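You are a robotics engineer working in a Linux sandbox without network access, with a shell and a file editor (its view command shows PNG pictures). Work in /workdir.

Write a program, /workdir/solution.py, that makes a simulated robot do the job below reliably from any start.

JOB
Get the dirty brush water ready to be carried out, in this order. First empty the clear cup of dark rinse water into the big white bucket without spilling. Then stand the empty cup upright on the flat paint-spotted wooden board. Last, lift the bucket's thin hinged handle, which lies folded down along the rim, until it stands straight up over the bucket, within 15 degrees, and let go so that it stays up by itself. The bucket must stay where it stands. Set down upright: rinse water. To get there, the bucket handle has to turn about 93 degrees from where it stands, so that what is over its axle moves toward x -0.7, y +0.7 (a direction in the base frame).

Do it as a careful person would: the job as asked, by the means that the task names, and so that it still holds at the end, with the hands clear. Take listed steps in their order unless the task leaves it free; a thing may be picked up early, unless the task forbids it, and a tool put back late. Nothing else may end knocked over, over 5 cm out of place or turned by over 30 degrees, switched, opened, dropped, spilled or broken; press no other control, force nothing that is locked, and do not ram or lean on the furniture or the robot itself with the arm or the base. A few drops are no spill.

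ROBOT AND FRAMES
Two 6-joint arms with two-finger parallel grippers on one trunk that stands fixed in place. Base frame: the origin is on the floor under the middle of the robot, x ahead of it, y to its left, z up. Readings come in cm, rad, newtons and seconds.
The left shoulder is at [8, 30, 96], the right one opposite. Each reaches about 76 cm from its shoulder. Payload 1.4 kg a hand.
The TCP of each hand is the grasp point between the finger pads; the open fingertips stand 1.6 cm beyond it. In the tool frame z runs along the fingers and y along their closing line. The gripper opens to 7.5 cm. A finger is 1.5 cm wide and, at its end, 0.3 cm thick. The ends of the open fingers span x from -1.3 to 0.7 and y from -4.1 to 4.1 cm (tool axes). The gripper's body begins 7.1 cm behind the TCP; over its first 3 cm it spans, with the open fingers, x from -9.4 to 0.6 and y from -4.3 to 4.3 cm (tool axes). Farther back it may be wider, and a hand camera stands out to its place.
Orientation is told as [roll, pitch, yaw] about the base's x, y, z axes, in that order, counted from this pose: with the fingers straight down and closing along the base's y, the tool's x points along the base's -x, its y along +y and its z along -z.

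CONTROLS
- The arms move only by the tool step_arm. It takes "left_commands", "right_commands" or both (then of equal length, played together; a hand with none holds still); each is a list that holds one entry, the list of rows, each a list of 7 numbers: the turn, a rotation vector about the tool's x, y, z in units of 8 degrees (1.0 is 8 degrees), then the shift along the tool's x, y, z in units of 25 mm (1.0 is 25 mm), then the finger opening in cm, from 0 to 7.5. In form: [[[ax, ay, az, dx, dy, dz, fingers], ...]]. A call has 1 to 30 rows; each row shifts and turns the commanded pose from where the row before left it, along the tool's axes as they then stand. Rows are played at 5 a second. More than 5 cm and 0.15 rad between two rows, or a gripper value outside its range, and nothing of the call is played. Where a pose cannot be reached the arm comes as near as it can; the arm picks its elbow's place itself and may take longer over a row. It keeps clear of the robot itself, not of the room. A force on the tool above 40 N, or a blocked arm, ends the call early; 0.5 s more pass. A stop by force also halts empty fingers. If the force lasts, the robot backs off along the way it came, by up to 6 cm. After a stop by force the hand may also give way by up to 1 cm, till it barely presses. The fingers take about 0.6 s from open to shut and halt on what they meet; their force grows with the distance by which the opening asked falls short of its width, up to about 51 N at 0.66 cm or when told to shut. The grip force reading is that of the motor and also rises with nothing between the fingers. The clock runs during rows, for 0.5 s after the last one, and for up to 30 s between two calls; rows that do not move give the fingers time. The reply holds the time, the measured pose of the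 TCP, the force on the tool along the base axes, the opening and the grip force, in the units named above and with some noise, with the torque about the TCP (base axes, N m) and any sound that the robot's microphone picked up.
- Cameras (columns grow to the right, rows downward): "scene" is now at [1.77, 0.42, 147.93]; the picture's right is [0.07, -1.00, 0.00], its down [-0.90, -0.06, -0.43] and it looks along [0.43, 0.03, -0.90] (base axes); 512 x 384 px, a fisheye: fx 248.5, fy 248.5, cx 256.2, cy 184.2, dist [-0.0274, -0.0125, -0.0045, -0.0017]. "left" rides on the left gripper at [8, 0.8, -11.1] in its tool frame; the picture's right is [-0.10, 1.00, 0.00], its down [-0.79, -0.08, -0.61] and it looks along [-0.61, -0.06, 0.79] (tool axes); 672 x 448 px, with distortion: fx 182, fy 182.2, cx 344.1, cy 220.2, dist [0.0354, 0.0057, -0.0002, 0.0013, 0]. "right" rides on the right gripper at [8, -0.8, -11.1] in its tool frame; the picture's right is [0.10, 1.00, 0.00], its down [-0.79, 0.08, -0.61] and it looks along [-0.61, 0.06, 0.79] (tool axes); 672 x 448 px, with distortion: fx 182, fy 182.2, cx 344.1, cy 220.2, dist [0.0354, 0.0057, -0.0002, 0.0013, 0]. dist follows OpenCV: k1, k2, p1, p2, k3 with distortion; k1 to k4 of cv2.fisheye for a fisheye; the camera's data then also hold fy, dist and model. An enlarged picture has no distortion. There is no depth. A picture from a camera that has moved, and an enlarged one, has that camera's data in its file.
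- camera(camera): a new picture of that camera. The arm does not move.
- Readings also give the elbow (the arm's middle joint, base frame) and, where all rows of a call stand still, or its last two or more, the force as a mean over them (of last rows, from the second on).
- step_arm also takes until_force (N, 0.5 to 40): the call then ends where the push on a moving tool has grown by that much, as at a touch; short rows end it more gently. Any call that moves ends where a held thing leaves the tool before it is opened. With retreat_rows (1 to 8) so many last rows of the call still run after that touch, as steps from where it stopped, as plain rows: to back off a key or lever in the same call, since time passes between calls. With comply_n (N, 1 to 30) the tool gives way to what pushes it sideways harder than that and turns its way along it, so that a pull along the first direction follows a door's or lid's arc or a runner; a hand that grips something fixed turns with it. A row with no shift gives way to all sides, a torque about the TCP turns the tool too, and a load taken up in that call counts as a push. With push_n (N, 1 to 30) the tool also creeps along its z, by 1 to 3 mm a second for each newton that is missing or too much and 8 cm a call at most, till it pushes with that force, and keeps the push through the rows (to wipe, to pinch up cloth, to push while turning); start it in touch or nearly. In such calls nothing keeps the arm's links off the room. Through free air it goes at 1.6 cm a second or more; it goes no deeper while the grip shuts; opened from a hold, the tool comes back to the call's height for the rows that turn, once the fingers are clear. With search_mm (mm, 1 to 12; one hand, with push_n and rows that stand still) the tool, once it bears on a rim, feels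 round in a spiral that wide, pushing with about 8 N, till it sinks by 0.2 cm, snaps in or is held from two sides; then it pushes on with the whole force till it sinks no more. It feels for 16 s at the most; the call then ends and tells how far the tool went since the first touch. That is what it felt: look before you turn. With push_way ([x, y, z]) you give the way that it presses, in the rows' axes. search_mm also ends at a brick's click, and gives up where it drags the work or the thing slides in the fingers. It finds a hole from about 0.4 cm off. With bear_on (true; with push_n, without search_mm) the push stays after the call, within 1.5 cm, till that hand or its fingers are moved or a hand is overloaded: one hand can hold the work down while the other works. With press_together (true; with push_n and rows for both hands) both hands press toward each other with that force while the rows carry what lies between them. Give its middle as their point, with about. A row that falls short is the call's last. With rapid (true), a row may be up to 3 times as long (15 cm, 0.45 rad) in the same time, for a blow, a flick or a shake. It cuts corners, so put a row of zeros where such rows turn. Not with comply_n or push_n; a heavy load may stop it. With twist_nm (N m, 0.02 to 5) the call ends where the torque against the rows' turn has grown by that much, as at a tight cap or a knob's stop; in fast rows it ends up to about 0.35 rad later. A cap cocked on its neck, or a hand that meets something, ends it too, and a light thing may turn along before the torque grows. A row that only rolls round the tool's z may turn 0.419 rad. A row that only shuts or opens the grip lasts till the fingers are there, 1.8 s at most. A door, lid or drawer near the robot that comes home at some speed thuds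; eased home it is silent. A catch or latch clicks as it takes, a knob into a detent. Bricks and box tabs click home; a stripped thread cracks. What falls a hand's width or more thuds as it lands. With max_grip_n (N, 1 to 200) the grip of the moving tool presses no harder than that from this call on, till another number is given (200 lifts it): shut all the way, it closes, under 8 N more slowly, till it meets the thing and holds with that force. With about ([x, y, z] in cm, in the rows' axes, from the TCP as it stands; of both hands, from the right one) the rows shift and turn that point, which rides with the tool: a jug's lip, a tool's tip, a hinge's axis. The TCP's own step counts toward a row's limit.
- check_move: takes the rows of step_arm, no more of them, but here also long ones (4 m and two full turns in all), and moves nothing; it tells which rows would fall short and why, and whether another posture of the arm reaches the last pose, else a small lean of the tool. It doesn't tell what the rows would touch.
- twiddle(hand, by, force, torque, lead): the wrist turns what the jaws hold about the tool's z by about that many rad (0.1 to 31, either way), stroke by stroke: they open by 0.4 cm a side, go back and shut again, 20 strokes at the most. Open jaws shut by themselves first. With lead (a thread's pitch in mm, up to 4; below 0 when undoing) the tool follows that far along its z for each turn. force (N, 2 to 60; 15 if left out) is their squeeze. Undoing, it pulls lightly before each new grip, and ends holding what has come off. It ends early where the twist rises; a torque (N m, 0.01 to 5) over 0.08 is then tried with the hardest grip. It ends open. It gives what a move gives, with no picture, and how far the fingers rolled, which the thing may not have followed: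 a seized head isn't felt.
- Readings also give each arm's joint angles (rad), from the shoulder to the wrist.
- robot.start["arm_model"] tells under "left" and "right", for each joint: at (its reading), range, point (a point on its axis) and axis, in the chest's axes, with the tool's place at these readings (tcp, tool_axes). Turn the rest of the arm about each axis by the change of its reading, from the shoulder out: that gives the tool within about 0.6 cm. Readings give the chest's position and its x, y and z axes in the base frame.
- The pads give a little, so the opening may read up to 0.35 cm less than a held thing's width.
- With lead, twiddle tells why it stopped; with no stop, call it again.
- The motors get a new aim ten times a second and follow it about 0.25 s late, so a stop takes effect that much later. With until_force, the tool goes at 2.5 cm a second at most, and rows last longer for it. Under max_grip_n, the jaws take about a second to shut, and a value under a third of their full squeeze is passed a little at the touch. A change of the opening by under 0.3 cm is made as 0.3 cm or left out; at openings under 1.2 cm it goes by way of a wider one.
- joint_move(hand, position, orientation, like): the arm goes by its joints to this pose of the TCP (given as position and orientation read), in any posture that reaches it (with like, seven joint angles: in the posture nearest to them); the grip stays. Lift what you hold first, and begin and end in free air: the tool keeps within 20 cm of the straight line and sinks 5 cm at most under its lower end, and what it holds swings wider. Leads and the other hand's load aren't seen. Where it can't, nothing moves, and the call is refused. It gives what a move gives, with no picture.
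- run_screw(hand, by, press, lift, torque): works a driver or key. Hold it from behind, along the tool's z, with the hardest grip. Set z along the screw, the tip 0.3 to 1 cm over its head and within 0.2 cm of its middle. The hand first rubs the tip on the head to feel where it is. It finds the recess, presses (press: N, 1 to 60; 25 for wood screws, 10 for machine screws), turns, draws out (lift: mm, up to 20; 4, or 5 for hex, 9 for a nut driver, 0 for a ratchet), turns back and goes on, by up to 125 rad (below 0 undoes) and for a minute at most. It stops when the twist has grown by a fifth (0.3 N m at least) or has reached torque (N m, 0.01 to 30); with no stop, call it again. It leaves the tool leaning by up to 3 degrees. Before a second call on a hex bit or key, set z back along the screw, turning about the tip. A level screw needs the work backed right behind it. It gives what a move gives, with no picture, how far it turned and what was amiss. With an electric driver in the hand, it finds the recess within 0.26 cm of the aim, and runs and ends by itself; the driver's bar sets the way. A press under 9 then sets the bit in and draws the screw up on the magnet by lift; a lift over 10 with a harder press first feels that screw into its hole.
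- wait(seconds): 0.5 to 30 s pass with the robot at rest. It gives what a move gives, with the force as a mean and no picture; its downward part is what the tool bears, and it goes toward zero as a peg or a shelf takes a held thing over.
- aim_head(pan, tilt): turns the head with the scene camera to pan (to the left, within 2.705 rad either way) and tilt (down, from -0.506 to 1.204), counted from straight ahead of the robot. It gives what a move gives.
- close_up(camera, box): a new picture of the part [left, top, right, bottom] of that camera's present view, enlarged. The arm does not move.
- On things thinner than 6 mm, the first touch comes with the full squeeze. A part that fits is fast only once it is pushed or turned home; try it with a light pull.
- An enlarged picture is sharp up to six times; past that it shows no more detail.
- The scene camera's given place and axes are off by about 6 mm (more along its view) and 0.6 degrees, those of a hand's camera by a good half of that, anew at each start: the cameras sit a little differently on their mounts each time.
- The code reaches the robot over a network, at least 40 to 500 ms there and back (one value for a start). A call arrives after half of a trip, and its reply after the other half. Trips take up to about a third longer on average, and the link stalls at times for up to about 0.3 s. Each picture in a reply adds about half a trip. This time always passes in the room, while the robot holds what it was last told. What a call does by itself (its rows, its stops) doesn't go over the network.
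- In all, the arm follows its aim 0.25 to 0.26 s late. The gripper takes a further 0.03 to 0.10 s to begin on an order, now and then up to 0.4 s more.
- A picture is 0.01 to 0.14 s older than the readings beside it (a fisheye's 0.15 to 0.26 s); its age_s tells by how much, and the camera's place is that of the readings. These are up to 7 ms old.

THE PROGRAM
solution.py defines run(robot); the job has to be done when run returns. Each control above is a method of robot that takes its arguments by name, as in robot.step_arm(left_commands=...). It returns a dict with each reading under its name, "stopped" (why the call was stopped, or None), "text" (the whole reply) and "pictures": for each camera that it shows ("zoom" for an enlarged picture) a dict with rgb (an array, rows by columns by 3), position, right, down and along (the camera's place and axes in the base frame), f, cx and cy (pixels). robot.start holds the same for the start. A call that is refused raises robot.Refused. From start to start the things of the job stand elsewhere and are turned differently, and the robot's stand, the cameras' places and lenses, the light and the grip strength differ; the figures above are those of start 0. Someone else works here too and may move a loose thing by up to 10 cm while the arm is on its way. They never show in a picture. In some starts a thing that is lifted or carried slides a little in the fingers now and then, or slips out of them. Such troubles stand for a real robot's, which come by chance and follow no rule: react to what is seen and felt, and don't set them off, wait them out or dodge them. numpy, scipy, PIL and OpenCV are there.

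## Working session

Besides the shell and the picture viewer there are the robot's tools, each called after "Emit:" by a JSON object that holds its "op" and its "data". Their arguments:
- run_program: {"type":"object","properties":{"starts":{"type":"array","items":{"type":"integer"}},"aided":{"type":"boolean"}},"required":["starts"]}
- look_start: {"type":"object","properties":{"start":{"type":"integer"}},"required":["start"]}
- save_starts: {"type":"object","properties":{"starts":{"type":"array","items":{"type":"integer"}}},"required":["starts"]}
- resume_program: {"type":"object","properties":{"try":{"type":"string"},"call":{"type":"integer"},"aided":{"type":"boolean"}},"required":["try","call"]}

Start 0 reads:
clock: 0.0
left_position: [39.93, 30.19, 88.49]
left_orientation: [0.007, -0.011, -0.002]
left_ft_force: [0.9, 0.2, 0.4]
left_torque: [0.0, -0.02, -0.02]
left_opening: 7.49
left_finger_force: 0.1
left_joint angles: [-0.002, 0.466, 0.0, 1.627, 1.038, 1.578, -0.003]
left_elbow: [19.89, 29.99, 119.62]
right_position: [32.14, -54.3, 88.64]
right_orientation: [-0.016, -0.004, -0.003]
right_ft_force: [-0.1, 1.4, 1.0]
right_torque: [0.0, -0.02, -0.02]
right_opening: 7.49
right_finger_force: 0.0
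right_joint angles: [-0.668, 0.489, 0.0, 1.588, 1.052, 1.581, -0.663]
right_elbow: [17.29, -38.9, 119.29]
chest position: [-0.0, 0.02, 95.99]
chest axes: [[1.0, 0.0, 0.0], [0.0, 1.0, 0.0], [0.0, 0.0, 1.0]]
head pan, tilt: [0.066, 1.126]
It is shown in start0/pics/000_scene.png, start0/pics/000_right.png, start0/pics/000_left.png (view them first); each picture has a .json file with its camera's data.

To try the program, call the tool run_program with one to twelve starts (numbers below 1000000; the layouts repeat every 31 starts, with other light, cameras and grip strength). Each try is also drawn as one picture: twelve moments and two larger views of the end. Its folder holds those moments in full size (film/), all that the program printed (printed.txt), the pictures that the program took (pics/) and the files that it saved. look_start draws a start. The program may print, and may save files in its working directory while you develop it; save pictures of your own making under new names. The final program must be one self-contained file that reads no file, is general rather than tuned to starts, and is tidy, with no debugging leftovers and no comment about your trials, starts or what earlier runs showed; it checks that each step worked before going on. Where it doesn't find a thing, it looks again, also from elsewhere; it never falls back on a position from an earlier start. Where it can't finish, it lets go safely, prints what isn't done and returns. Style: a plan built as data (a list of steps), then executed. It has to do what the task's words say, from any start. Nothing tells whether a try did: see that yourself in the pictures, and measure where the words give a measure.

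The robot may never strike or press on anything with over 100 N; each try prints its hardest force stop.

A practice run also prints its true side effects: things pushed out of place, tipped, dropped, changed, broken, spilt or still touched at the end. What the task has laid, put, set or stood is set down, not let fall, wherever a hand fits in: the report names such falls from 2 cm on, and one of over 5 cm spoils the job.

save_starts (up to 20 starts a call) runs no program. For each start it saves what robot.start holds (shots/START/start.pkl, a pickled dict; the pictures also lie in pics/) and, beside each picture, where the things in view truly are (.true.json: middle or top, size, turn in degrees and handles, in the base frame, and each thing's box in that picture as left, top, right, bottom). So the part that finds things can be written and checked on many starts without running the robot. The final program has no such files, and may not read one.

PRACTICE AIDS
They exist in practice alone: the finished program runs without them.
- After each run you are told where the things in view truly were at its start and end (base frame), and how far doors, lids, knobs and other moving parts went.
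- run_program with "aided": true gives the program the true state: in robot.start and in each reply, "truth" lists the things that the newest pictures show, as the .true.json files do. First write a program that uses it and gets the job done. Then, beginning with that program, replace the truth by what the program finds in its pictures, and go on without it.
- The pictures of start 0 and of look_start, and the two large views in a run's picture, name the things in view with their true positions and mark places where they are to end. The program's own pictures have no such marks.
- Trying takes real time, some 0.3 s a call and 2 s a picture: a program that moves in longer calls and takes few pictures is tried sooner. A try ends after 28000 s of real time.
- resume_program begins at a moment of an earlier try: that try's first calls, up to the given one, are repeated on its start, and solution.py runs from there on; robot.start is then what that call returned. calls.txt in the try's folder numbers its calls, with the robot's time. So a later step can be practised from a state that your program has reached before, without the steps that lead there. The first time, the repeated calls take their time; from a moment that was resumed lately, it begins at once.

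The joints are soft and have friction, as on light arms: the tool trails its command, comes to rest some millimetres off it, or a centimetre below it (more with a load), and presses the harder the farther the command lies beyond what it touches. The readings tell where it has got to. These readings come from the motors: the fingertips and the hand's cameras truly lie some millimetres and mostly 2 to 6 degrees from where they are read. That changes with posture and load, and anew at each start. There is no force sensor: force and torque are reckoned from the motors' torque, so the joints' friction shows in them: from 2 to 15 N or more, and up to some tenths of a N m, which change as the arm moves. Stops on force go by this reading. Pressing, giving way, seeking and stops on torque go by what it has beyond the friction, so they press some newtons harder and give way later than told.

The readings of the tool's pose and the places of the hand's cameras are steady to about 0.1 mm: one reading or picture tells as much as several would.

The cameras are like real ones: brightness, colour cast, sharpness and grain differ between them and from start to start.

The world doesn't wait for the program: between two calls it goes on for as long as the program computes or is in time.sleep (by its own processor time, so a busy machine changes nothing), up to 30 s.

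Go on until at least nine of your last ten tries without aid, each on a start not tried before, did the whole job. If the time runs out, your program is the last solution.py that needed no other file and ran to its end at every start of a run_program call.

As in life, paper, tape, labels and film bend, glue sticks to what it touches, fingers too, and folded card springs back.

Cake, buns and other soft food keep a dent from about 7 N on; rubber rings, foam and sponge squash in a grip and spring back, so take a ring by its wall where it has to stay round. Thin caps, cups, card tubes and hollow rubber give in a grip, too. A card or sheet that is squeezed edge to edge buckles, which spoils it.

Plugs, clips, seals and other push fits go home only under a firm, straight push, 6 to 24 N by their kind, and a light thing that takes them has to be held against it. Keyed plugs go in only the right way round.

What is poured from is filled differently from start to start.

```bash
cd /workdir; ls -laR . | head -50; cat start0/pics/*.json; nproc; free -g; python3 -V
```

```text
.:
total 16
drwxr-xr-x  4 agent agent 4096 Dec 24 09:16 .
drwxr-xr-x 22 root  root  4096 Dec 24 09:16 ..
drwxr-xr-x  2 agent agent 4096 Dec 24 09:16 pics
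drwxr-xr-x  3 agent agent 4096 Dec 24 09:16 start0

./pics:
total 8
drwxr-xr-x 2 agent agent 4096 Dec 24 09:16 .
drwxr-xr-x 4 agent agent 4096 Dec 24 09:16 ..

./start0:
total 12
drwxr-xr-x 3 agent agent 4096 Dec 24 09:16 .
drwxr-xr-x 4 agent agent 4096 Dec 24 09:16 ..
drwxr-xr-x 2 agent agent 4096 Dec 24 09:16 pics

./start0/pics:
total 1176
drwxr-xr-x 2 agent agent   4096 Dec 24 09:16 .
drwxr-xr-x 3 agent agent   4096 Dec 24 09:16 ..
-rw-r--r-- 1 agent agent    272 Jan  1  1970 000_left.json
-rw-r--r-- 1 agent agent 475183 Jan  1  1970 000_left.png
-rw-r--r-- 1 agent agent    275 Jan  1  1970 000_right.json
-rw-r--r-- 1 agent agent 396063 Jan  1  1970 000_right.png
-rw-r--r-- 1 agent agent    273 Jan  1  1970 000_scene.json
-rw-r--r-- 1 agent agent 305793 Jan  1  1970 000_scene.png
{"position": [31.84, 30.9, 99.45], "right": [0.0994, 0.995, 0.0081], "down": [0.7804, -0.0831, 0.6198], "along": [0.6174, -0.0554, -0.7847], "f": 182.0, "cx": 344.1, "cy": 220.2, "fy": 182.2, "dist": [0.0354, 0.0057, -0.0002, 0.0013, 0], "model": "radial", "age_s": 0.092}{"position": [24.15, -54.85, 99.72], "right": [-0.0931, 0.9956, -0.0159], "down": [0.7852, 0.0832, 0.6136], "along": [0.6122, 0.0447, -0.7894], "f": 182.0, "cx": 344.1, "cy": 220.2, "fy": 182.2, "dist": [0.0354, 0.0057, -0.0002, 0.0013, 0], "model": "radial", "age_s": 0.097}{"position": [1.77, 0.42, 147.93], "right": [0.0661, -0.9978, 0.0], "down": [-0.9007, -0.0597, -0.4303], "along": [0.4293, 0.0285, -0.9027], "f": 248.5, "cx": 256.2, "cy": 184.2, "fy": 248.5, "dist": [-0.0274, -0.0125, -0.0045, -0.0017], "model": "fisheye", "age_s": 0.219}2
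               total        used        free      shared  buff/cache   available
Mem:               3           0           3           0           0           3
Swap:              0           0           0
Python 3.13.15
```

View /workdir/start0/pics/000_scene.png

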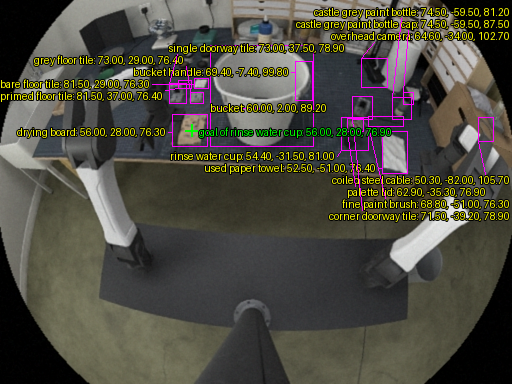

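View /workdir/start0/pics/000_right.png

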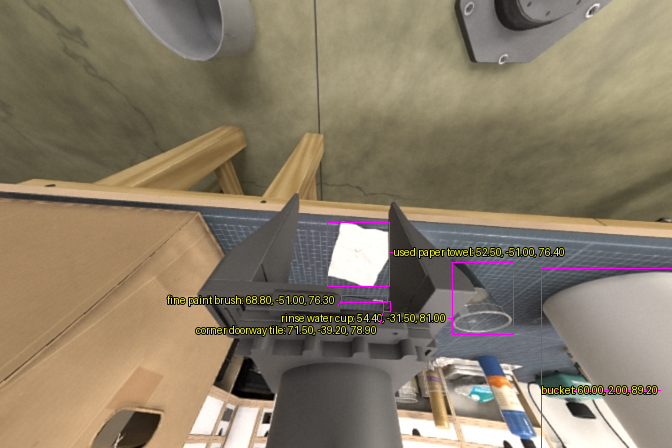

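View /workdir/start0/pics/000_left.png

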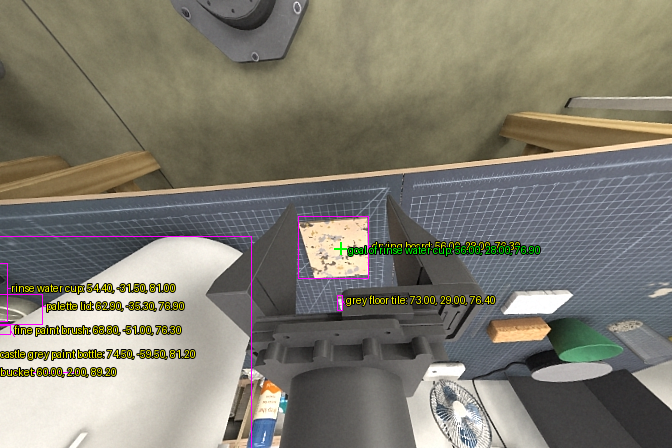

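Emit:
{"op": "save_starts", "data": {"starts": [0,1,2,3,4,5,6,7,8,9,10,11,12,13,14,15,16,17,18,19]}}

```text
shots/0: start.pkl, pics/000_scene.true.json, pics/000_right.true.json, pics/000_left.true.json
shots/1: start.pkl, pics/000_scene.true.json, pics/000_right.true.json, pics/000_left.true.json
shots/2: start.pkl, pics/000_scene.true.json, pics/000_right.true.json, pics/000_left.true.json
shots/3: start.pkl, pics/000_scene.true.json, pics/000_right.true.json, pics/000_left.true.json
shots/4: start.pkl, pics/000_scene.true.json, pics/000_right.true.json, pics/000_left.true.json
shots/5: start.pkl, pics/000_scene.true.json, pics/000_right.true.json, pics/000_left.true.json
shots/6: start.pkl, pics/000_scene.true.json, pics/000_right.true.json, pics/000_left.true.json
shots/7: start.pkl, pics/000_scene.true.json, pics/000_right.true.json, pics/000_left.true.json
shots/8: start.pkl, pics/000_scene.true.json, pics/000_right.true.json, pics/000_left.true.json
shots/9: start.pkl, pics/000_scene.true.json, pics/000_right.true.json, pics/000_left.true.json
shots/10: start.pkl, pics/000_scene.true.json, pics/000_right.true.json, pics/000_left.true.json
shots/11: start.pkl, pics/000_scene.true.json, pics/000_right.true.json, pics/000_left.true.json
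shots/12: start.pkl, pics/000_scene.true.json, pics/000_right.true.json, pics/000_left.true.json
shots/13: start.pkl, pics/000_scene.true.json, pics/000_right.true.json, pics/000_left.true.json
shots/14: start.pkl, pics/000_scene.true.json, pics/000_right.true.json, pics/000_left.true.json
shots/15: start.pkl, pics/000_scene.true.json, pics/000_right.true.json, pics/000_left.true.json
shots/16: start.pkl, pics/000_scene.true.json, pics/000_right.true.json, pics/000_left.true.json
shots/17: start.pkl, pics/000_scene.true.json, pics/000_right.true.json, pics/000_left.true.json
shots/18: start.pkl, pics/000_scene.true.json, pics/000_right.true.json, pics/000_left.true.json
shots/19: start.pkl, pics/000_scene.true.json, pics/000_right.true.json, pics/000_left.true.json
```

```bash
cd /workdir; ls -R shots/0; cat shots/0/pics/000_scene.true.json; python3 -c "
import pickle
d=pickle.load(open('shots/0/start.pkl','rb'))
for k,v in d.items():
    if k=='pictures':
        for c,p in v.items(): print(c,{a:(b if a!='rgb' else b.shape) for a,b in p.items()})
    else: print(k,':',v)
"; pip list 2>/dev/null
```

```text
shots/0:
pics
start.pkl

shots/0/pics:
000_left.json
000_left.png
000_left.true.json
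000_right.json
000_right.png
000_right.true.json
000_scene.json
000_scene.png
000_scene.true.json
{"time_s": 0.0, "things": [{"name": "rinse water cup", "centre": [54.4, -31.5, 81.0], "size": [7.5, 7.3, 10.0], "yaw": -99.0, "tilt": 0, "foot_top_z": [76.0, 86.0], "box": [341, 117, 368, 150]}, {"name": "bucket", "centre": [60.0, 2.0, 89.2], "size": [28.0, 27.6, 26.5], "yaw": 45.0, "tilt": 0, "foot_top_z": [76.0, 102.5], "box": [210, 45, 313, 146]}, {"name": "drying board", "centre": [56.0, 28.0, 76.3], "size": [14.0, 11.0, 0.6], "yaw": 0.0, "tilt": 0, "foot_top_z": [76.0, 76.6], "box": [172, 114, 207, 146]}, {"name": "bucket handle", "centre": [69.4, -7.4, 99.8], "handles": [[70.3, -8.3, 99.7]], "moves": "turns", "axis": [0.71, 0.71, 0.0], "pivot": [60.0, 2.0, 100.5], "now": 93.0, "shut_open": [93.0, -93.0], "box": [295, 61, 312, 100]}, {"name": "used paper towel", "centre": [52.5, -51.0, 76.4], "corners": [[61.8, -47.1, 76.9], [45.2, -44.5, 76.0], [43.3, -55.1, 76.4], [59.8, -57.6, 76.3]], "top_z": 77.3, "own_corners": [[61.8, -47.1, 76.9], [45.2, -44.5, 76.0], [43.3, -55.1, 76.4], [59.8, -57.6, 76.3]], "lies_open": 1.0, "box": [382, 131, 407, 173]}, {"name": "grey floor tile", "centre": [73.0, 29.0, 76.4], "size": [5.1, 5.1, 0.9], "yaw": -85.0, "tilt": 0, "foot_top_z": [76.0, 76.9], "box": [190, 92, 203, 103]}, {"name": "single doorway tile", "centre": [73.0, 37.5, 78.9], "size": [5.1, 5.1, 5.9], "yaw": -90.0, "tilt": 0, "foot_top_z": [76.0, 81.9], "box": [169, 83, 186, 103]}, {"name": "coiled steel cable", "centre": [50.3, -82.0, 105.7], "corners": [[54.0, -80.0, 105.7], [48.0, -78.2, 105.7], [45.1, -83.0, 105.7], [50.8, -85.8, 105.7]], "top_z": 105.7, "box": [478, 117, 493, 141]}, {"name": "palette lid", "centre": [62.9, -35.3, 76.9], "size": [5.8, 5.8, 1.8], "yaw": -90.0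, "tilt": 0, "foot_top_z": [76.0, 77.7], "box": [347, 118, 363, 131]}, {"name": "fine paint brush", "centre": [68.8, -51.0, 76.3], "size": [18.0, 0.6, 0.6], "yaw": 86.0, "tilt": 0, "foot_top_z": [75.9, 76.7], "box": [368, 116, 403, 126]}, {"name": "overhead camera", "centre": [64.6, -34.0, 102.7], "handles": [[65.4, -33.7, 103.0]], "moves": "turns", "axis": [-0.9, -0.31, -0.29], "pivot": [65.4, -33.7, 103.0], "now": -35.0, "shut_open": [-35.0, 35.0], "box": [361, 58, 387, 87]}, {"name": "castle grey paint bottle cap", "centre": [74.5, -59.5, 87.5], "size": [2.4, 2.3, 4.4], "yaw": -150.0, "tilt": 0, "foot_top_z": [85.3, 89.6], "box": [403, 92, 413, 104]}, {"name": "bare floor tile", "centre": [81.5, 29.0, 76.3], "size": [5.1, 5.1, 0.7], "yaw": -93.0, "tilt": 0, "foot_top_z": [76.0, 76.7], "box": [194, 78, 208, 88]}, {"name": "castle grey paint bottle", "centre": [74.5, -59.5, 81.2], "size": [4.0, 4.0, 10.3], "yaw": -150.0, "tilt": 0, "foot_top_z": [76.0, 86.3], "box": [392, 97, 411, 119]}, {"name": "corner doorway tile", "centre": [71.5, -39.2, 78.9], "size": [5.1, 5.1, 5.9], "yaw": 160.0, "tilt": 0, "foot_top_z": [76.0, 81.9], "box": [352, 96, 372, 119]}, {"name": "primed floor tile", "centre": [81.5, 37.0, 76.4], "size": [5.1, 5.1, 0.9], "yaw": -89.0, "tilt": 0, "foot_top_z": [76.0, 76.9], "box": [178, 80, 191, 88]}]}stopped : None
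text : clock: 0.0
left_position: [39.93, 30.19, 88.49]
left_orientation: [0.007, -0.011, -0.002]
left_ft_force: [0.9, 0.2, 0.4]
left_torque: [0.0, -0.02, -0.02]
left_opening: 7.49
left_finger_force: 0.1
left_joint angles: [-0.002, 0.466, 0.0, 1.627, 1.038, 1.578, -0.003]
left_elbow: [19.89, 29.99, 119.62]
right_position: [32.14, -54.3, 88.64]
right_orientation: [-0.016, -0.004, -0.003]
right_ft_force: [-0.1, 1.4, 1.0]
right_torque: [0.0, -0.02, -0.02]
right_opening: 7.49
right_finger_force: 0.0
right_joint angles: [-0.668, 0.489, 0.0, 1.588, 1.052, 1.581, -0.663]
right_elbow: [17.29, -38.9, 119.29]
chest position: [-0.0, 0.02, 95.99]
chest axes: [[1.0, 0.0, 0.0], [0.0, 1.0, 0.0], [0.0, 0.0, 1.0]]
head pan, tilt: [0.066, 1.126]
clock : 0.0
left_position : [39.93, 30.19, 88.49]
left_orientation : [0.007, -0.011, -0.002]
left_ft_force : [0.9, 0.2, 0.4]
left_torque : [0.0, -0.02, -0.02]
left_opening : 7.49
left_finger_force : 0.1
left_joint angles : [-0.002, 0.466, 0.0, 1.627, 1.038, 1.578, -0.003]
left_elbow : [19.89, 29.99, 119.62]
right_position : [32.14, -54.3, 88.64]
right_orientation : [-0.016, -0.004, -0.003]
right_ft_force : [-0.1, 1.4, 1.0]
right_torque : [0.0, -0.02, -0.02]
right_opening : 7.49
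right_finger_force : 0.0
right_joint angles : [-0.668, 0.489, 0.0, 1.588, 1.052, 1.581, -0.663]
right_elbow : [17.29, -38.9, 119.29]
chest position : [-0.0, 0.02, 95.99]
chest axes : [[1.0, 0.0, 0.0], [0.0, 1.0, 0.0], [0.0, 0.0, 1.0]]
head pan, tilt : [0.066, 1.126]
scene {'position': array([  1.77,   0.42, 147.93]), 'right': array([ 0.0661, -0.9978,  0.    ]), 'down': array([-0.9007, -0.0597, -0.4303]), 'along': array([ 0.4293,  0.0285, -0.9027]), 'f': 248.5, 'cx': 256.2, 'cy': 184.2, 'fy': 248.5, 'dist': array([-0.0274, -0.0125, -0.0045, -0.0017]), 'model': 'fisheye', 'age_s': 0.219, 'rgb': (384, 512, 3)}
right {'position': array([ 24.15, -54.85,  99.72]), 'right': array([-0.0931,  0.9956, -0.0159]), 'down': array([0.7852, 0.0832, 0.6136]), 'along': array([ 0.6122,  0.0447, -0.7894]), 'f': 182.0, 'cx': 344.1, 'cy': 220.2, 'fy': 182.2, 'dist': array([ 0.0354,  0.0057, -0.0002,  0.0013,  0.    ]), 'model': 'radial', 'age_s': 0.097, 'rgb': (448, 672, 3)}
left {'position': array([31.84, 30.9 , 99.45]), 'right': array([0.0994, 0.995 , 0.0081]), 'down': array([ 0.7804, -0.0831,  0.6198]), 'along': array([ 0.6174, -0.0554, -0.7847]), 'f': 182.0, 'cx': 344.1, 'cy': 220.2, 'fy': 182.2, 'dist': array([ 0.0354,  0.0057, -0.0002,  0.0013,  0.    ]), 'model': 'radial', 'age_s': 0.092, 'rgb': (448, 672, 3)}
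arm_model : {'left': {'at': [-0.00209, 0.46635, 0.0, 1.62682, 1.03865, 1.57708, -0.00367], 'range': [[-2.58309, 3.01942], [-1.53589, 2.05949], [0.0, 0.0], [0.03491, 3.05433], [-1.53589, 1.53589], [0.03491, 3.10669], [-2.05949, 2.05949]], 'point': [[6.0, 30.0, -4.09], [8.0, 30.0, 0.0], [8.0, 30.0, 0.0], [19.87, 30.03, 23.58], [44.1, 30.08, 16.56], [48.12, 30.09, 9.19], [44.2, 30.1, 5.63]], 'axis': [[0.0, 0.0, -1.0], [-0.0021, 1.0, 0.0], [0.0, 0.0, 0.0], [-0.0021, 1.0, 0.0], [-0.0021, 1.0, 0.0], [1.0, 0.0021, 0.0098], [-0.0098, -0.0064, 0.9999]], 'slides': [False, False, False, False, False, False, False], 'tcp': [39.93, 30.19, -7.52], 'tool_axes': [[-1.0, 0.0015, -0.0098], [0.0015, 1.0, 0.0064], [0.0098, 0.0064, -0.9999]]}, 'right': {'at': [-0.66776, 0.48869, 0.0, 1.5886, 1.05174, 1.58197, -0.6641], 'range': [[-2.58309, 3.01942], [-1.53589, 2.05949], [0.0, 0.0], [0.03491, 3.05433], [-1.53589, 1.53589], [0.03491, 3.10669], [-2.05949, 2.05949]], 'point': [[6.0, -30.0, -4.09], [7.57, -31.24, 0.0], [7.57, -31.24, 0.0], [17.3, -38.91, 23.31], [36.41, -53.98, 16.67], [39.58, -56.49, 9.32], [36.49, -54.1, 5.74]], 'axis': [[0.0, 0.0, 1.0], [0.6193, 0.7852, 0.0], [0.0, 0.0, 0.0], [0.6193, 0.7852, 0.0], [0.6193, 0.7852, 0.0], [-0.7851, 0.6192, -0.0124], [0.0028, -0.0165, -0.9999]], 'slides': [False, False, False, False, False, False, False], 'tcp': [32.13, -54.3, -7.37], 'tool_axes': [[-1.0, 0.0038, -0.0028], [0.0039, 0.9999, -0.0165], [0.0028, -0.0165, -0.9999]]}}
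```

Emit:
{"op": "save_starts", "data": {"starts": [20,21,22,23,24,25,26,27,28,29,30,31,32,33,34,35,36,37,38,39]}}

```text
shots/20: start.pkl, pics/000_scene.true.json, pics/000_right.true.json, pics/000_left.true.json
shots/21: start.pkl, pics/000_scene.true.json, pics/000_right.true.json, pics/000_left.true.json
shots/22: start.pkl, pics/000_scene.true.json, pics/000_right.true.json, pics/000_left.true.json
shots/23: start.pkl, pics/000_scene.true.json, pics/000_right.true.json, pics/000_left.true.json
shots/24: start.pkl, pics/000_scene.true.json, pics/000_right.true.json, pics/000_left.true.json
shots/25: start.pkl, pics/000_scene.true.json, pics/000_right.true.json, pics/000_left.true.json
shots/26: start.pkl, pics/000_scene.true.json, pics/000_right.true.json, pics/000_left.true.json
shots/27: start.pkl, pics/000_scene.true.json, pics/000_right.true.json, pics/000_left.true.json
shots/28: start.pkl, pics/000_scene.true.json, pics/000_right.true.json, pics/000_left.true.json
shots/29: start.pkl, pics/000_scene.true.json, pics/000_right.true.json, pics/000_left.true.json
shots/30: start.pkl, pics/000_scene.true.json, pics/000_right.true.json, pics/000_left.true.json
shots/31: start.pkl, pics/000_scene.true.json, pics/000_right.true.json, pics/000_left.true.json
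shots/32: start.pkl, pics/000_scene.true.json, pics/000_right.true.json, pics/000_left.true.json
shots/33: start.pkl, pics/000_scene.true.json, pics/000_right.true.json, pics/000_left.true.json
shots/34: start.pkl, pics/000_scene.true.json, pics/000_right.true.json, pics/000_left.true.json
shots/35: start.pkl, pics/000_scene.true.json, pics/000_right.true.json, pics/000_left.true.json
shots/36: start.pkl, pics/000_scene.true.json, pics/000_right.true.json, pics/000_left.true.json
shots/37: start.pkl, pics/000_scene.true.json, pics/000_right.true.json, pics/000_left.true.json
shots/38: start.pkl, pics/000_scene.true.json, pics/000_right.true.json, pics/000_left.true.json
shots/39: start.pkl, pics/000_scene.true.json, pics/000_right.true.json, pics/000_left.true.json
```

```bash
cd /workdir; python3 -c "
import pickle,json,numpy as np,cv2,scipy
print(cv2.__version__,scipy.__version__,np.__version__)
for s in range(40):
    d=pickle.load(open(f'shots/{s}/start.pkl','rb'))
    T={}
    for c in ['left','right','scene']:
        for t in json.load(open(f'shots/{s}/pics/000_{c}.true.json'))['things']: T[t['name']]=t
    def g(n):
        t=T.get(n); 
        return None if t is None else (t['centre'],t.get('size'),t.get('yaw'))
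    h=T.get('bucket handle')
    print(s,'cup',g('rinse water cup'),'bk',g('bucket'),'bd',g('drying board'))
    print('    h',h and (h['handles'],h['axis'],h['pivot'],h['now'],h['shut_open']), 'L',d['left_position'],'R',d['right_position'],d['head pan, tilt'],d['chest position'], d['pictures']['scene']['position'])
"
```

```text
4.12.0 1.16.1 2.3.5
0 cup ([54.4, -31.5, 81.0], [7.5, 7.3, 10.0], -99.0) bk ([60.0, 2.0, 89.2], [28.0, 27.6, 26.5], 45.0) bd ([56.0, 28.0, 76.3], [14.0, 11.0, 0.6], 0.0)
    h ([[70.3, -8.3, 99.7]], [0.71, 0.71, 0.0], [60.0, 2.0, 100.5], 93.0, [93.0, -93.0]) L [39.93, 30.19, 88.49] R [32.14, -54.3, 88.64] [0.066, 1.126] [-0.0, 0.02, 95.99] [  1.77   0.42 147.93]
1 cup ([45.1, -33.0, 81.0], [7.5, 7.3, 10.0], 122.0) bk ([55.0, 2.0, 89.2], [28.0, 27.6, 26.5], 45.0) bd ([51.0, 28.0, 76.3], [14.0, 11.0, 0.6], 0.0)
    h ([[65.3, -8.3, 99.7]], [0.71, 0.71, 0.0], [55.0, 2.0, 100.5], 93.0, [93.0, -93.0]) L [39.81, 29.99, 88.48] R [39.77, -29.73, 88.43] [-0.089, 0.611] [-0.01, 0.01, 95.99] [  4.86  -0.85 151.9 ]
2 cup ([52.2, -29.2, 81.0], [7.5, 7.3, 10.0], 153.0) bk ([55.0, -3.0, 89.2], [28.0, 27.6, 26.5], 45.0) bd ([51.0, 23.0, 76.3], [14.0, 11.0, 0.6], 0.0)
    h ([[65.3, -13.3, 99.7]], [0.71, 0.71, 0.0], [55.0, -3.0, 100.5], 93.0, [93.0, -93.0]) L [39.82, 29.96, 88.52] R [30.39, -55.81, 88.6] [-0.344, 0.801] [0.01, -0.01, 96.01] [  3.37  -2.86 150.37]
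3 cup ([44.7, -33.8, 81.0], [7.5, 7.3, 10.0], -15.0) bk ([55.0, -3.0, 89.2], [28.0, 27.6, 26.5], 45.0) bd ([51.0, 23.0, 76.3], [14.0, 11.0, 0.6], 0.0)
    h ([[65.3, -13.3, 99.7]], [0.71, 0.71, 0.0], [55.0, -3.0, 100.5], 93.0, [93.0, -93.0]) L [39.86, 30.28, 88.6] R [39.43, -30.13, 88.49] [-0.154, 0.976] [-0.01, 0.0, 96.0] [  2.76  -1.14 148.97]
4 cup ([47.8, -28.9, 81.0], [7.5, 7.3, 10.0], -152.0) bk ([60.0, -3.0, 89.2], [28.0, 27.6, 26.5], 45.0) bd ([56.0, 23.0, 76.3], [14.0, 11.0, 0.6], 0.0)
    h ([[70.3, -13.3, 99.7]], [0.71, 0.71, 0.0], [60.0, -3.0, 100.5], 93.0, [93.0, -93.0]) L [39.73, 30.0, 88.5] R [30.67, -55.59, 88.6] [0.339, 0.785] [-0.02, 0.01, 96.0] [  3.45   2.85 150.49]
5 cup ([61.2, -30.0, 81.0], [7.5, 7.3, 10.0], -26.0) bk ([55.0, -3.0, 89.2], [28.0, 27.6, 26.5], 45.0) bd ([51.0, 23.0, 76.3], [14.0, 11.0, 0.6], 0.0)
    h ([[65.3, -13.3, 99.7]], [0.71, 0.71, 0.0], [55.0, -3.0, 100.5], 93.0, [93.0, -93.0]) L [39.6, 29.95, 88.66] R [39.78, -30.07, 88.44] [-0.063, 0.548] [-0.0, 0.0, 96.01] [  4.87  -0.6  152.64]
6 cup ([46.1, -34.3, 81.0], [7.5, 7.3, 10.0], 63.0) bk ([60.0, -3.0, 89.2], [28.0, 27.6, 26.5], 45.0) bd ([56.0, 23.0, 76.3], [14.0, 11.0, 0.6], 0.0)
    h ([[70.3, -13.3, 99.7]], [0.71, 0.71, 0.0], [60.0, -3.0, 100.5], 93.0, [93.0, -93.0]) L [39.81, 30.37, 88.47] R [39.38, -30.15, 88.49] [0.222, 1.157] [0.0, 0.01, 96.0] [  1.39   1.35 147.72]
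7 cup ([47.7, -32.8, 81.0], [7.5, 7.3, 10.0], 22.0) bk ([60.0, -3.0, 89.2], [28.0, 27.6, 26.5], 45.0) bd ([56.0, 23.0, 76.3], [14.0, 11.0, 0.6], 0.0)
    h ([[70.3, -13.3, 99.7]], [0.71, 0.71, 0.0], [60.0, -3.0, 100.5], 93.0, [93.0, -93.0]) L [39.63, 30.13, 89.03] R [30.23, -55.99, 89.08] [-0.389, 0.628] [-0.01, 0.0, 96.0] [  3.93  -3.51 151.89]
8 cup ([55.0, -24.7, 81.0], [7.5, 7.3, 10.0], -93.0) bk ([50.0, 2.0, 89.2], [28.0, 27.6, 26.5], 45.0) bd ([46.0, 28.0, 76.3], [14.0, 11.0, 0.6], 0.0)
    h ([[60.3, -8.3, 99.7]], [0.71, 0.71, 0.0], [50.0, 2.0, 100.5], 93.0, [93.0, -93.0]) L [39.75, 29.91, 88.46] R [30.7, -30.09, 88.43] [-0.379, 1.121] [-0.01, 0.01, 95.99] [  1.37  -2.38 147.96]
9 cup ([45.0, -38.0, 81.0], [7.5, 7.3, 10.0], 58.0) bk ([55.0, -3.0, 89.2], [28.0, 27.6, 26.5], 45.0) bd ([51.0, 23.0, 76.3], [14.0, 11.0, 0.6], 0.0)
    h None L [39.74, 30.25, 88.51] R [29.82, -56.57, 88.72] [0.169, 0.82] [-0.01, 0.0, 96.0] [  3.64   1.41 150.19]
10 cup ([50.6, -34.5, 81.0], [7.5, 7.3, 10.0], -129.0) bk ([60.0, -3.0, 89.2], [28.0, 27.6, 26.5], 45.0) bd ([56.0, 23.0, 76.3], [14.0, 11.0, 0.6], 0.0)
    h ([[70.3, -13.3, 99.7]], [0.71, 0.71, 0.0], [60.0, -3.0, 100.5], 93.0, [93.0, -93.0]) L [39.62, 30.11, 88.54] R [30.23, -56.11, 88.74] [0.25, 0.606] [-0.01, -0.0, 96.0] [  4.41   2.3  152.09]
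11 cup ([46.4, -35.0, 81.0], [7.5, 7.3, 10.0], 87.0) bk ([55.0, -3.0, 89.2], [28.0, 27.6, 26.5], 45.0) bd ([50.5, 24.0, 76.3], [14.0, 11.0, 0.6], -176.0)
    h None L [39.73, 30.06, 88.45] R [39.72, -29.94, 88.4] [0.251, 1.026] [-0.0, 0.01, 95.99] [  2.28   1.77 148.6 ]
12 cup ([44.7, -29.3, 81.0], [7.5, 7.3, 10.0], 1.0) bk ([50.0, 2.0, 89.2], [28.0, 27.6, 26.5], 45.0) bd ([46.0, 28.0, 76.3], [14.0, 11.0, 0.6], 0.0)
    h ([[60.3, -8.3, 99.7]], [0.71, 0.71, 0.0], [50.0, 2.0, 100.5], 93.0, [93.0, -93.0]) L [39.89, 30.07, 88.47] R [32.09, -54.2, 88.59] [-0.014, 0.677] [0.0, 0.0, 96.01] [ 4.4400e+00 -1.3000e-01  1.5144e+02]
13 cup ([64.7, -34.3, 81.0], [7.5, 7.3, 10.0], 91.0) bk ([60.0, -8.0, 89.2], [28.0, 27.6, 26.5], 45.0) bd ([56.0, 18.0, 76.3], [14.0, 11.0, 0.6], 0.0)
    h None L [39.66, 30.06, 88.47] R [39.69, -30.16, 88.44] [0.009, 0.579] [0.01, -0.0, 95.99] [4.7800e+00 8.0000e-02 1.5234e+02]
14 cup ([52.3, -37.3, 81.0], [7.5, 7.3, 10.0], -59.0) bk ([60.0, -8.0, 89.2], [28.0, 27.6, 26.5], 45.0) bd ([56.0, 18.0, 76.3], [14.0, 11.0, 0.6], 0.0)
    h None L [39.72, 30.09, 88.51] R [28.53, -57.83, 88.54] [0.065, 0.625] [-0.01, -0.0, 96.01] [  4.61   0.6  151.92]
15 cup ([51.2, -25.5, 81.0], [7.5, 7.3, 10.0], -121.0) bk ([55.0, 2.0, 89.2], [28.0, 27.6, 26.5], 45.0) bd ([51.0, 28.0, 76.3], [14.0, 11.0, 0.6], 0.0)
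    h ([[65.3, -8.3, 99.7]], [0.71, 0.71, 0.0], [55.0, 2.0, 100.5], 93.0, [93.0, -93.0]) L [39.82, 29.96, 88.52] R [39.62, -29.79, 88.41] [0.36, 0.644] [0.01, 0.02, 96.01] [  3.98   3.23 151.75]
16 cup ([46.2, -31.9, 81.0], [7.5, 7.3, 10.0], 1.0) bk ([55.0, 2.0, 89.2], [28.0, 27.6, 26.5], 45.0) bd ([51.0, 28.0, 76.3], [14.0, 11.0, 0.6], 0.0)
    h ([[65.3, -8.3, 99.7]], [0.71, 0.71, 0.0], [55.0, 2.0, 100.5], 93.0, [93.0, -93.0]) L [39.51, 29.96, 88.59] R [39.69, -29.85, 88.41] [-0.248, 0.798] [0.01, -0.0, 95.99] [  3.62  -2.08 150.38]
17 cup ([42.4, -40.2, 81.0], [7.5, 7.3, 10.0], -140.0) bk ([50.0, -3.0, 89.2], [28.0, 27.6, 26.5], 45.0) bd ([46.7, 23.6, 76.3], [14.0, 11.0, 0.6], -179.0)
    h ([[60.3, -13.3, 99.7]], [0.71, 0.71, 0.0], [50.0, -3.0, 100.5], 93.0, [93.0, -93.0]) L [39.88, 30.09, 88.51] R [29.15, -56.82, 88.61] [0.035, 1.094] [0.01, -0.01, 96.0] [  2.01   0.24 148.13]
18 cup ([48.2, -40.1, 81.0], [7.5, 7.3, 10.0], 158.0) bk ([55.0, -3.0, 89.2], [28.0, 27.6, 26.5], 45.0) bd ([51.5, 23.8, 76.3], [14.0, 11.0, 0.6], -178.0)
    h ([[65.3, -13.3, 99.7]], [0.71, 0.71, 0.0], [55.0, -3.0, 100.5], 93.0, [93.0, -93.0]) L [39.82, 30.05, 88.56] R [29.74, -56.59, 88.67] [0.056, 0.998] [-0.01, 0.01, 95.99] [  2.68   0.41 148.8 ]
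19 cup ([63.7, -29.7, 81.0], [7.5, 7.3, 10.0], 34.0) bk ([60.0, -3.0, 89.2], [28.0, 27.6, 26.5], 45.0) bd ([56.0, 23.0, 76.3], [14.0, 11.0, 0.6], 0.0)
    h ([[70.3, -13.3, 99.7]], [0.71, 0.71, 0.0], [60.0, -3.0, 100.5], 93.0, [93.0, -93.0]) L [39.63, 30.25, 88.49] R [39.65, -30.27, 88.45] [-0.115, 1.023] [-0.01, -0.0, 96.0] [  2.48  -0.82 148.62]
20 cup ([47.8, -37.1, 81.0], [7.5, 7.3, 10.0], 110.0) bk ([55.0, -3.0, 89.2], [28.0, 27.6, 26.5], 45.0) bd ([51.0, 23.0, 76.3], [14.0, 11.0, 0.6], 0.0)
    h None L [39.72, 29.84, 88.51] R [29.62, -56.43, 88.71] [-0.009, 0.93] [0.01, 0.01, 95.99] [ 3.1400e+00 -7.0000e-02  1.4931e+02]
21 cup ([48.1, -27.6, 81.0], [7.5, 7.3, 10.0], -3.0) bk ([55.0, 2.0, 89.2], [28.0, 27.6, 26.5], 45.0) bd ([51.0, 28.0, 76.3], [14.0, 11.0, 0.6], 0.0)
    h ([[65.3, -8.3, 99.7]], [0.71, 0.71, 0.0], [55.0, 2.0, 100.5], 93.0, [93.0, -93.0]) L [39.94, 30.22, 88.57] R [39.93, -30.33, 88.46] [0.421, 0.93] [-0.01, 0.0, 96.02] [  2.47   3.16 149.31]
22 cup ([46.1, -37.9, 81.0], [7.5, 7.3, 10.0], -32.0) bk ([55.0, -3.0, 89.2], [28.0, 27.6, 26.5], 45.0) bd ([51.0, 23.0, 76.3], [14.0, 11.0, 0.6], 0.0)
    h ([[65.3, -13.3, 99.7]], [0.71, 0.71, 0.0], [55.0, -3.0, 100.5], 93.0, [93.0, -93.0]) L [39.7, 30.07, 88.43] R [29.7, -56.4, 88.57] [0.113, 0.623] [-0.02, -0.01, 96.01] [  4.58   1.04 151.94]
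23 cup ([47.0, -35.0, 81.0], [7.5, 7.3, 10.0], -69.0) bk ([55.0, 2.0, 89.2], [28.0, 27.6, 26.5], 45.0) bd ([51.0, 28.0, 76.3], [14.0, 11.0, 0.6], 0.0)
    h ([[65.3, -8.3, 99.7]], [0.71, 0.71, 0.0], [55.0, 2.0, 100.5], 93.0, [93.0, -93.0]) L [39.69, 30.03, 88.55] R [31.72, -54.62, 88.64] [0.209, 0.763] [0.0, -0.01, 96.0] [  3.87   1.8  150.68]
24 cup ([55.3, -31.0, 81.0], [7.5, 7.3, 10.0], -54.0) bk ([55.0, -3.0, 89.2], [28.0, 27.6, 26.5], 45.0) bd ([51.0, 23.0, 76.3], [14.0, 11.0, 0.6], 0.0)
    h ([[65.3, -13.3, 99.7]], [0.71, 0.71, 0.0], [55.0, -3.0, 100.5], 93.0, [93.0, -93.0]) L [39.81, 29.95, 88.54] R [30.31, -55.95, 88.65] [0.044, 0.613] [0.01, 0.01, 95.99] [  4.8    0.41 151.95]
25 cup ([48.8, -35.0, 81.0], [7.5, 7.3, 10.0], -11.0) bk ([55.0, -3.0, 89.2], [28.0, 27.6, 26.5], 45.0) bd ([51.0, 23.0, 76.3], [14.0, 11.0, 0.6], 0.0)
    h None L [39.83, 29.97, 88.53] R [30.09, -56.49, 88.8] [-0.098, 0.799] [0.02, 0.0, 96.01] [  3.83  -0.83 150.37]
26 cup ([51.6, -30.3, 81.0], [7.5, 7.3, 10.0], -125.0) bk ([50.0, -3.0, 89.2], [28.0, 27.6, 26.5], 45.0) bd ([46.0, 23.0, 76.3], [14.0, 11.0, 0.6], 0.0)
    h ([[60.3, -13.3, 99.7]], [0.71, 0.71, 0.0], [50.0, -3.0, 100.5], 93.0, [93.0, -93.0]) L [39.72, 30.25, 88.54] R [30.16, -55.96, 88.64] [-0.447, 0.981] [-0.0, -0.01, 95.99] [  2.07  -3.21 148.92]
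27 cup ([46.2, -26.4, 81.0], [7.5, 7.3, 10.0], -3.0) bk ([60.0, 2.0, 89.2], [28.0, 27.6, 26.5], 45.0) bd ([56.0, 28.0, 76.3], [14.0, 11.0, 0.6], 0.0)
    h None L [39.93, 29.89, 88.54] R [39.74, -29.99, 88.46] [-0.239, 0.885] [0.02, 0.0, 95.99] [  3.17  -1.9  149.67]
28 cup ([41.5, -35.3, 81.0], [7.5, 7.3, 10.0], -174.0) bk ([50.0, -3.0, 89.2], [28.0, 27.6, 26.5], 45.0) bd ([46.0, 23.0, 76.3], [14.0, 11.0, 0.6], 0.0)
    h ([[60.3, -13.3, 99.7]], [0.71, 0.71, 0.0], [50.0, -3.0, 100.5], 93.0, [93.0, -93.0]) L [39.81, 29.98, 88.66] R [39.78, -29.96, 88.53] [0.271, 0.876] [-0.0, 0.0, 96.0] [  3.16   2.15 149.74]
29 cup ([45.6, -35.6, 81.0], [7.5, 7.3, 10.0], 176.0) bk ([55.0, -3.0, 89.2], [28.0, 27.6, 26.5], 45.0) bd ([51.0, 23.0, 76.3], [14.0, 11.0, 0.6], 0.0)
    h None L [39.87, 30.06, 88.48] R [29.82, -56.28, 88.6] [-0.351, 0.885] [-0.02, 0.03, 96.01] [  2.92  -2.76 149.67]
30 cup ([47.8, -30.6, 81.0], [7.5, 7.3, 10.0], -75.0) bk ([55.0, -3.0, 89.2], [28.0, 27.6, 26.5], 45.0) bd ([51.0, 23.0, 76.3], [14.0, 11.0, 0.6], 0.0)
    h ([[65.3, -13.3, 99.7]], [0.71, 0.71, 0.0], [55.0, -3.0, 100.5], 93.0, [93.0, -93.0]) L [39.72, 30.11, 88.56] R [39.82, -30.07, 88.44] [-0.22, 1.012] [0.01, 0.01, 96.01] [  2.42  -1.57 148.7 ]
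31 cup ([54.4, -31.5, 81.0], [7.5, 7.3, 10.0], -99.0) bk ([60.0, 2.0, 89.2], [28.0, 27.6, 26.5], 45.0) bd ([56.0, 28.0, 76.3], [14.0, 11.0, 0.6], 0.0)
    h ([[70.3, -8.3, 99.7]], [0.71, 0.71, 0.0], [60.0, 2.0, 100.5], 93.0, [93.0, -93.0]) L [39.93, 30.22, 88.46] R [32.14, -54.3, 88.63] [0.152, 1.073] [-0.0, 0.01, 96.0] [  2.1    1.02 148.27]
32 cup ([45.1, -33.0, 81.0], [7.5, 7.3, 10.0], 122.0) bk ([55.0, 2.0, 89.2], [28.0, 27.6, 26.5], 45.0) bd ([51.0, 28.0, 76.3], [14.0, 11.0, 0.6], 0.0)
    h ([[65.3, -8.3, 99.7]], [0.71, 0.71, 0.0], [55.0, 2.0, 100.5], 93.0, [93.0, -93.0]) L [39.75, 29.93, 88.53] R [39.79, -30.26, 88.46] [0.086, 0.805] [-0.01, 0.02, 95.98] [  3.82   0.73 150.33]
33 cup ([52.2, -29.2, 81.0], [7.5, 7.3, 10.0], 153.0) bk ([55.0, -3.0, 89.2], [28.0, 27.6, 26.5], 45.0) bd ([51.0, 23.0, 76.3], [14.0, 11.0, 0.6], 0.0)
    h ([[65.3, -13.3, 99.7]], [0.71, 0.71, 0.0], [55.0, -3.0, 100.5], 93.0, [93.0, -93.0]) L [39.82, 29.96, 88.56] R [30.35, -55.87, 88.65] [0.237, 0.908] [-0.02, 0.01, 96.0] [  3.05   1.86 149.49]
34 cup ([44.7, -33.8, 81.0], [7.5, 7.3, 10.0], -15.0) bk ([55.0, -3.0, 89.2], [28.0, 27.6, 26.5], 45.0) bd ([51.0, 23.0, 76.3], [14.0, 11.0, 0.6], 0.0)
    h ([[65.3, -13.3, 99.7]], [0.71, 0.71, 0.0], [55.0, -3.0, 100.5], 93.0, [93.0, -93.0]) L [39.9, 30.22, 88.55] R [39.35, -29.68, 88.43] [-0.25, 1.082] [0.0, 0.0, 96.0] [  1.91  -1.66 148.21]
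35 cup ([47.8, -28.9, 81.0], [7.5, 7.3, 10.0], -152.0) bk ([60.0, -3.0, 89.2], [28.0, 27.6, 26.5], 45.0) bd ([56.0, 23.0, 76.3], [14.0, 11.0, 0.6], 0.0)
    h ([[70.3, -13.3, 99.7]], [0.71, 0.71, 0.0], [60.0, -3.0, 100.5], 93.0, [93.0, -93.0]) L [39.72, 29.99, 88.51] R [30.64, -55.61, 88.6] [-0.063, 0.672] [-0.02, 0.0, 96.0] [  4.44  -0.57 151.49]
36 cup ([61.2, -30.0, 81.0], [7.5, 7.3, 10.0], -26.0) bk ([55.0, -3.0, 89.2], [28.0, 27.6, 26.5], 45.0) bd ([51.0, 23.0, 76.3], [14.0, 11.0, 0.6], 0.0)
    h None L [39.53, 30.16, 88.6] R [39.76, -30.27, 88.45] [-0.038, 0.737] [0.02, 0.01, 96.0] [  4.18  -0.34 150.92]
37 cup ([46.1, -34.3, 81.0], [7.5, 7.3, 10.0], 63.0) bk ([60.0, -3.0, 89.2], [28.0, 27.6, 26.5], 45.0) bd ([56.0, 23.0, 76.3], [14.0, 11.0, 0.6], 0.0)
    h ([[70.3, -13.3, 99.7]], [0.71, 0.71, 0.0], [60.0, -3.0, 100.5], 93.0, [93.0, -93.0]) L [39.79, 30.1, 88.48] R [39.39, -29.93, 88.45] [-0.417, 1.068] [-0.02, 0.0, 96.0] [  1.62  -2.75 148.3 ]
38 cup ([47.7, -32.8, 81.0], [7.5, 7.3, 10.0], 22.0) bk ([60.0, -3.0, 89.2], [28.0, 27.6, 26.5], 45.0) bd ([56.0, 23.0, 76.3], [14.0, 11.0, 0.6], 0.0)
    h ([[70.3, -13.3, 99.7]], [0.71, 0.71, 0.0], [60.0, -3.0, 100.5], 93.0, [93.0, -93.0]) L [39.64, 30.12, 89.03] R [30.21, -55.99, 89.08] [-0.305, 0.857] [0.01, -0.02, 95.99] [  3.19  -2.45 149.89]
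39 cup ([55.0, -24.7, 81.0], [7.5, 7.3, 10.0], -93.0) bk ([50.0, 2.0, 89.2], [28.0, 27.6, 26.5], 45.0) bd ([46.0, 28.0, 76.3], [14.0, 11.0, 0.6], 0.0)
    h ([[60.3, -8.3, 99.7]], [0.71, 0.71, 0.0], [50.0, 2.0, 100.5], 93.0, [93.0, -93.0]) L [39.76, 29.88, 88.44] R [30.7, -30.1, 88.43] [0.382, 0.766] [0.02, 0.0, 95.99] [  3.41   3.22 150.65]
```

```bash
cd /workdir; mkdir -p v; python3 -c "
import cv2,numpy as np
ims=[cv2.resize(cv2.imread(f'shots/{s}/pics/000_scene.png'),None,fx=1.5,fy=1.5,interpolation=cv2.INTER_CUBIC) for s in [1,5,8,13]]
cv2.imwrite('v/a.png',np.vstack([np.hstack(ims[:2]),np.hstack(ims[2:])]))
import json
for s in [1,5,8,13,17,19]:
    T={}
    for c in ['left','right','scene']:
        for t in json.load(open(f'shots/{s}/pics/000_{c}.true.json'))['things']: T[t['name']]=t
    print(s)
    for n,t in T.items(): print('  ',n,t['centre'],t.get('size'),t.get('yaw'))
"
```

```text
1
   rinse water cup [45.1, -33.0, 81.0] [7.5, 7.3, 10.0] 122.0
   bucket [55.0, 2.0, 89.2] [28.0, 27.6, 26.5] 45.0
   drying board [51.0, 28.0, 76.3] [14.0, 11.0, 0.6] 0.0
   bucket handle [64.4, -7.4, 99.8] None None
   palette lid [57.9, -35.3, 76.9] [5.8, 5.8, 1.8] -90.0
   overhead camera [59.6, -34.0, 102.7] None None
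   used paper towel [47.5, -51.0, 76.4] None None
   corner doorway tile [66.5, -39.2, 78.9] [5.1, 5.1, 5.9] 160.0
   grey floor tile [68.0, 29.0, 76.4] [5.1, 5.1, 0.9] -85.0
   single doorway tile [68.0, 37.5, 78.9] [5.1, 5.1, 5.9] -90.0
   fine paint brush [63.8, -51.0, 76.3] [18.0, 0.6, 0.6] 86.0
   bare floor tile [76.5, 29.0, 76.3] [5.1, 5.1, 0.7] -93.0
   primed floor tile [76.5, 37.0, 76.4] [5.1, 5.1, 0.9] -89.0
   castle grey paint bottle cap [69.5, -59.5, 87.5] [2.4, 2.3, 4.4] -150.0
   castle grey paint bottle [69.5, -59.5, 81.2] [4.0, 4.0, 10.3] -150.0
5
   rinse water cup [61.2, -30.0, 81.0] [7.5, 7.3, 10.0] -26.0
   bucket [55.0, -3.0, 89.2] [28.0, 27.6, 26.5] 45.0
   drying board [51.0, 23.0, 76.3] [14.0, 11.0, 0.6] 0.0
   bucket handle [64.4, -12.4, 99.8] None None
   palette lid [57.9, -40.3, 76.9] [5.8, 5.8, 1.8] -90.0
   overhead camera [59.6, -39.0, 102.7] None None
   used paper towel [47.5, -56.0, 76.4] None None
   single doorway tile [68.0, 32.5, 78.9] [5.1, 5.1, 5.9] -90.0
   grey floor tile [68.0, 24.0, 76.4] [5.1, 5.1, 0.9] -85.0
   corner doorway tile [66.5, -44.2, 78.9] [5.1, 5.1, 5.9] 160.0
   fine paint brush [63.8, -56.0, 76.3] [18.0, 0.6, 0.6] 86.0
   primed floor tile [76.5, 32.0, 76.4] [5.1, 5.1, 0.9] -89.0
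   bare floor tile [76.5, 24.0, 76.3] [5.1, 5.1, 0.7] -93.0
   red basecoat brush [76.5, 41.8, 76.4] [18.5, 0.9, 0.9] 5.0
8
   rinse water cup [55.0, -24.7, 81.0] [7.5, 7.3, 10.0] -93.0
   bucket [50.0, 2.0, 89.2] [28.0, 27.6, 26.5] 45.0
   drying board [46.0, 28.0, 76.3] [14.0, 11.0, 0.6] 0.0
   bucket handle [59.4, -7.4, 99.8] None None
   palette lid [52.9, -35.3, 76.9] [5.8, 5.8, 1.8] -90.0
   grey floor tile [63.0, 29.0, 76.4] [5.1, 5.1, 0.9] -85.0
   used paper towel [42.5, -51.0, 76.4] None None
   single doorway tile [63.0, 37.5, 78.9] [5.1, 5.1, 5.9] -90.0
   overhead camera [54.6, -34.0, 102.7] None None
   bare floor tile [71.5, 29.0, 76.3] [5.1, 5.1, 0.7] -93.0
   corner doorway tile [61.5, -39.2, 78.9] [5.1, 5.1, 5.9] 160.0
   primed floor tile [71.5, 37.0, 76.4] [5.1, 5.1, 0.9] -89.0
   fine paint brush [58.8, -51.0, 76.3] [18.0, 0.6, 0.6] 86.0
   yellow stippling brush [70.2, 52.6, 76.4] [18.5, 1.0, 1.0] -6.0
   black ink pot lid [81.5, 30.0, 79.9] [5.0, 4.9, 1.1] -90.0
   black ink pot [81.5, 30.0, 78.0] [4.8, 4.8, 4.1] -90.0
13
   rinse water cup [64.7, -34.3, 81.0] [7.5, 7.3, 10.0] 91.0
   bucket [60.0, -8.0, 89.2] [28.0, 27.6, 26.5] 45.0
   drying board [56.0, 18.0, 76.3] [14.0, 11.0, 0.6] 0.0
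   palette lid [62.9, -45.3, 76.9] [5.8, 5.8, 1.8] -90.0
   overhead camera [64.6, -44.0, 102.7] None None
   used paper towel [52.5, -61.0, 76.4] None None
   single doorway tile [73.0, 27.5, 78.9] [5.1, 5.1, 5.9] -90.0
   grey floor tile [73.0, 19.0, 76.4] [5.1, 5.1, 0.9] -85.0
   primed floor tile [81.5, 27.0, 76.4] [5.1, 5.1, 0.9] -89.0
   fine paint brush [68.8, -61.0, 76.3] [18.0, 0.6, 0.6] 86.0
   bare floor tile [81.5, 19.0, 76.3] [5.1, 5.1, 0.7] -93.0
17
   rinse water cup [42.4, -40.2, 81.0] [7.5, 7.3, 10.0] -140.0
   bucket [50.0, -3.0, 89.2] [28.0, 27.6, 26.5] 45.0
   drying board [46.7, 23.6, 76.3] [14.0, 11.0, 0.6] -179.0
   bucket handle [59.4, -12.4, 99.8] None None
   used paper towel [42.5, -56.0, 76.4] None None
   single doorway tile [63.0, 32.5, 78.9] [5.1, 5.1, 5.9] -90.0
   grey floor tile [63.0, 24.0, 76.4] [5.1, 5.1, 0.9] -85.0
   palette lid [52.9, -40.3, 76.9] [5.8, 5.8, 1.8] -90.0
   fine paint brush [58.8, -56.0, 76.3] [18.0, 0.6, 0.6] 86.0
   primed floor tile [71.5, 32.0, 76.4] [5.1, 5.1, 0.9] -89.0
   overhead camera [54.6, -39.0, 102.7] None None
   bare floor tile [71.5, 24.0, 76.3] [5.1, 5.1, 0.7] -93.0
   castle grey paint bottle cap [64.5, -64.5, 87.5] [2.4, 2.3, 4.4] -150.0
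   corner doorway tile [61.5, -44.2, 78.9] [5.1, 5.1, 5.9] 160.0
   coiled steel cable [40.3, -87.0, 105.7] None None
   castle grey paint bottle [64.5, -64.5, 81.2] [4.0, 4.0, 10.3] -150.0
19
   rinse water cup [63.7, -29.7, 81.0] [7.5, 7.3, 10.0] 34.0
   bucket [60.0, -3.0, 89.2] [28.0, 27.6, 26.5] 45.0
   drying board [56.0, 23.0, 76.3] [14.0, 11.0, 0.6] 0.0
   bucket handle [69.4, -12.4, 99.8] None None
   palette lid [62.9, -40.3, 76.9] [5.8, 5.8, 1.8] -90.0
   overhead camera [64.6, -39.0, 102.7] None None
   used paper towel [52.5, -56.0, 76.4] None None
   single doorway tile [73.0, 32.5, 78.9] [5.1, 5.1, 5.9] -90.0
   grey floor tile [73.0, 24.0, 76.4] [5.1, 5.1, 0.9] -85.0
   corner doorway tile [71.5, -44.2, 78.9] [5.1, 5.1, 5.9] 160.0
   fine paint brush [68.8, -56.0, 76.3] [18.0, 0.6, 0.6] 86.0
   primed floor tile [81.5, 32.0, 76.4] [5.1, 5.1, 0.9] -89.0
   bare floor tile [81.5, 24.0, 76.3] [5.1, 5.1, 0.7] -93.0
```

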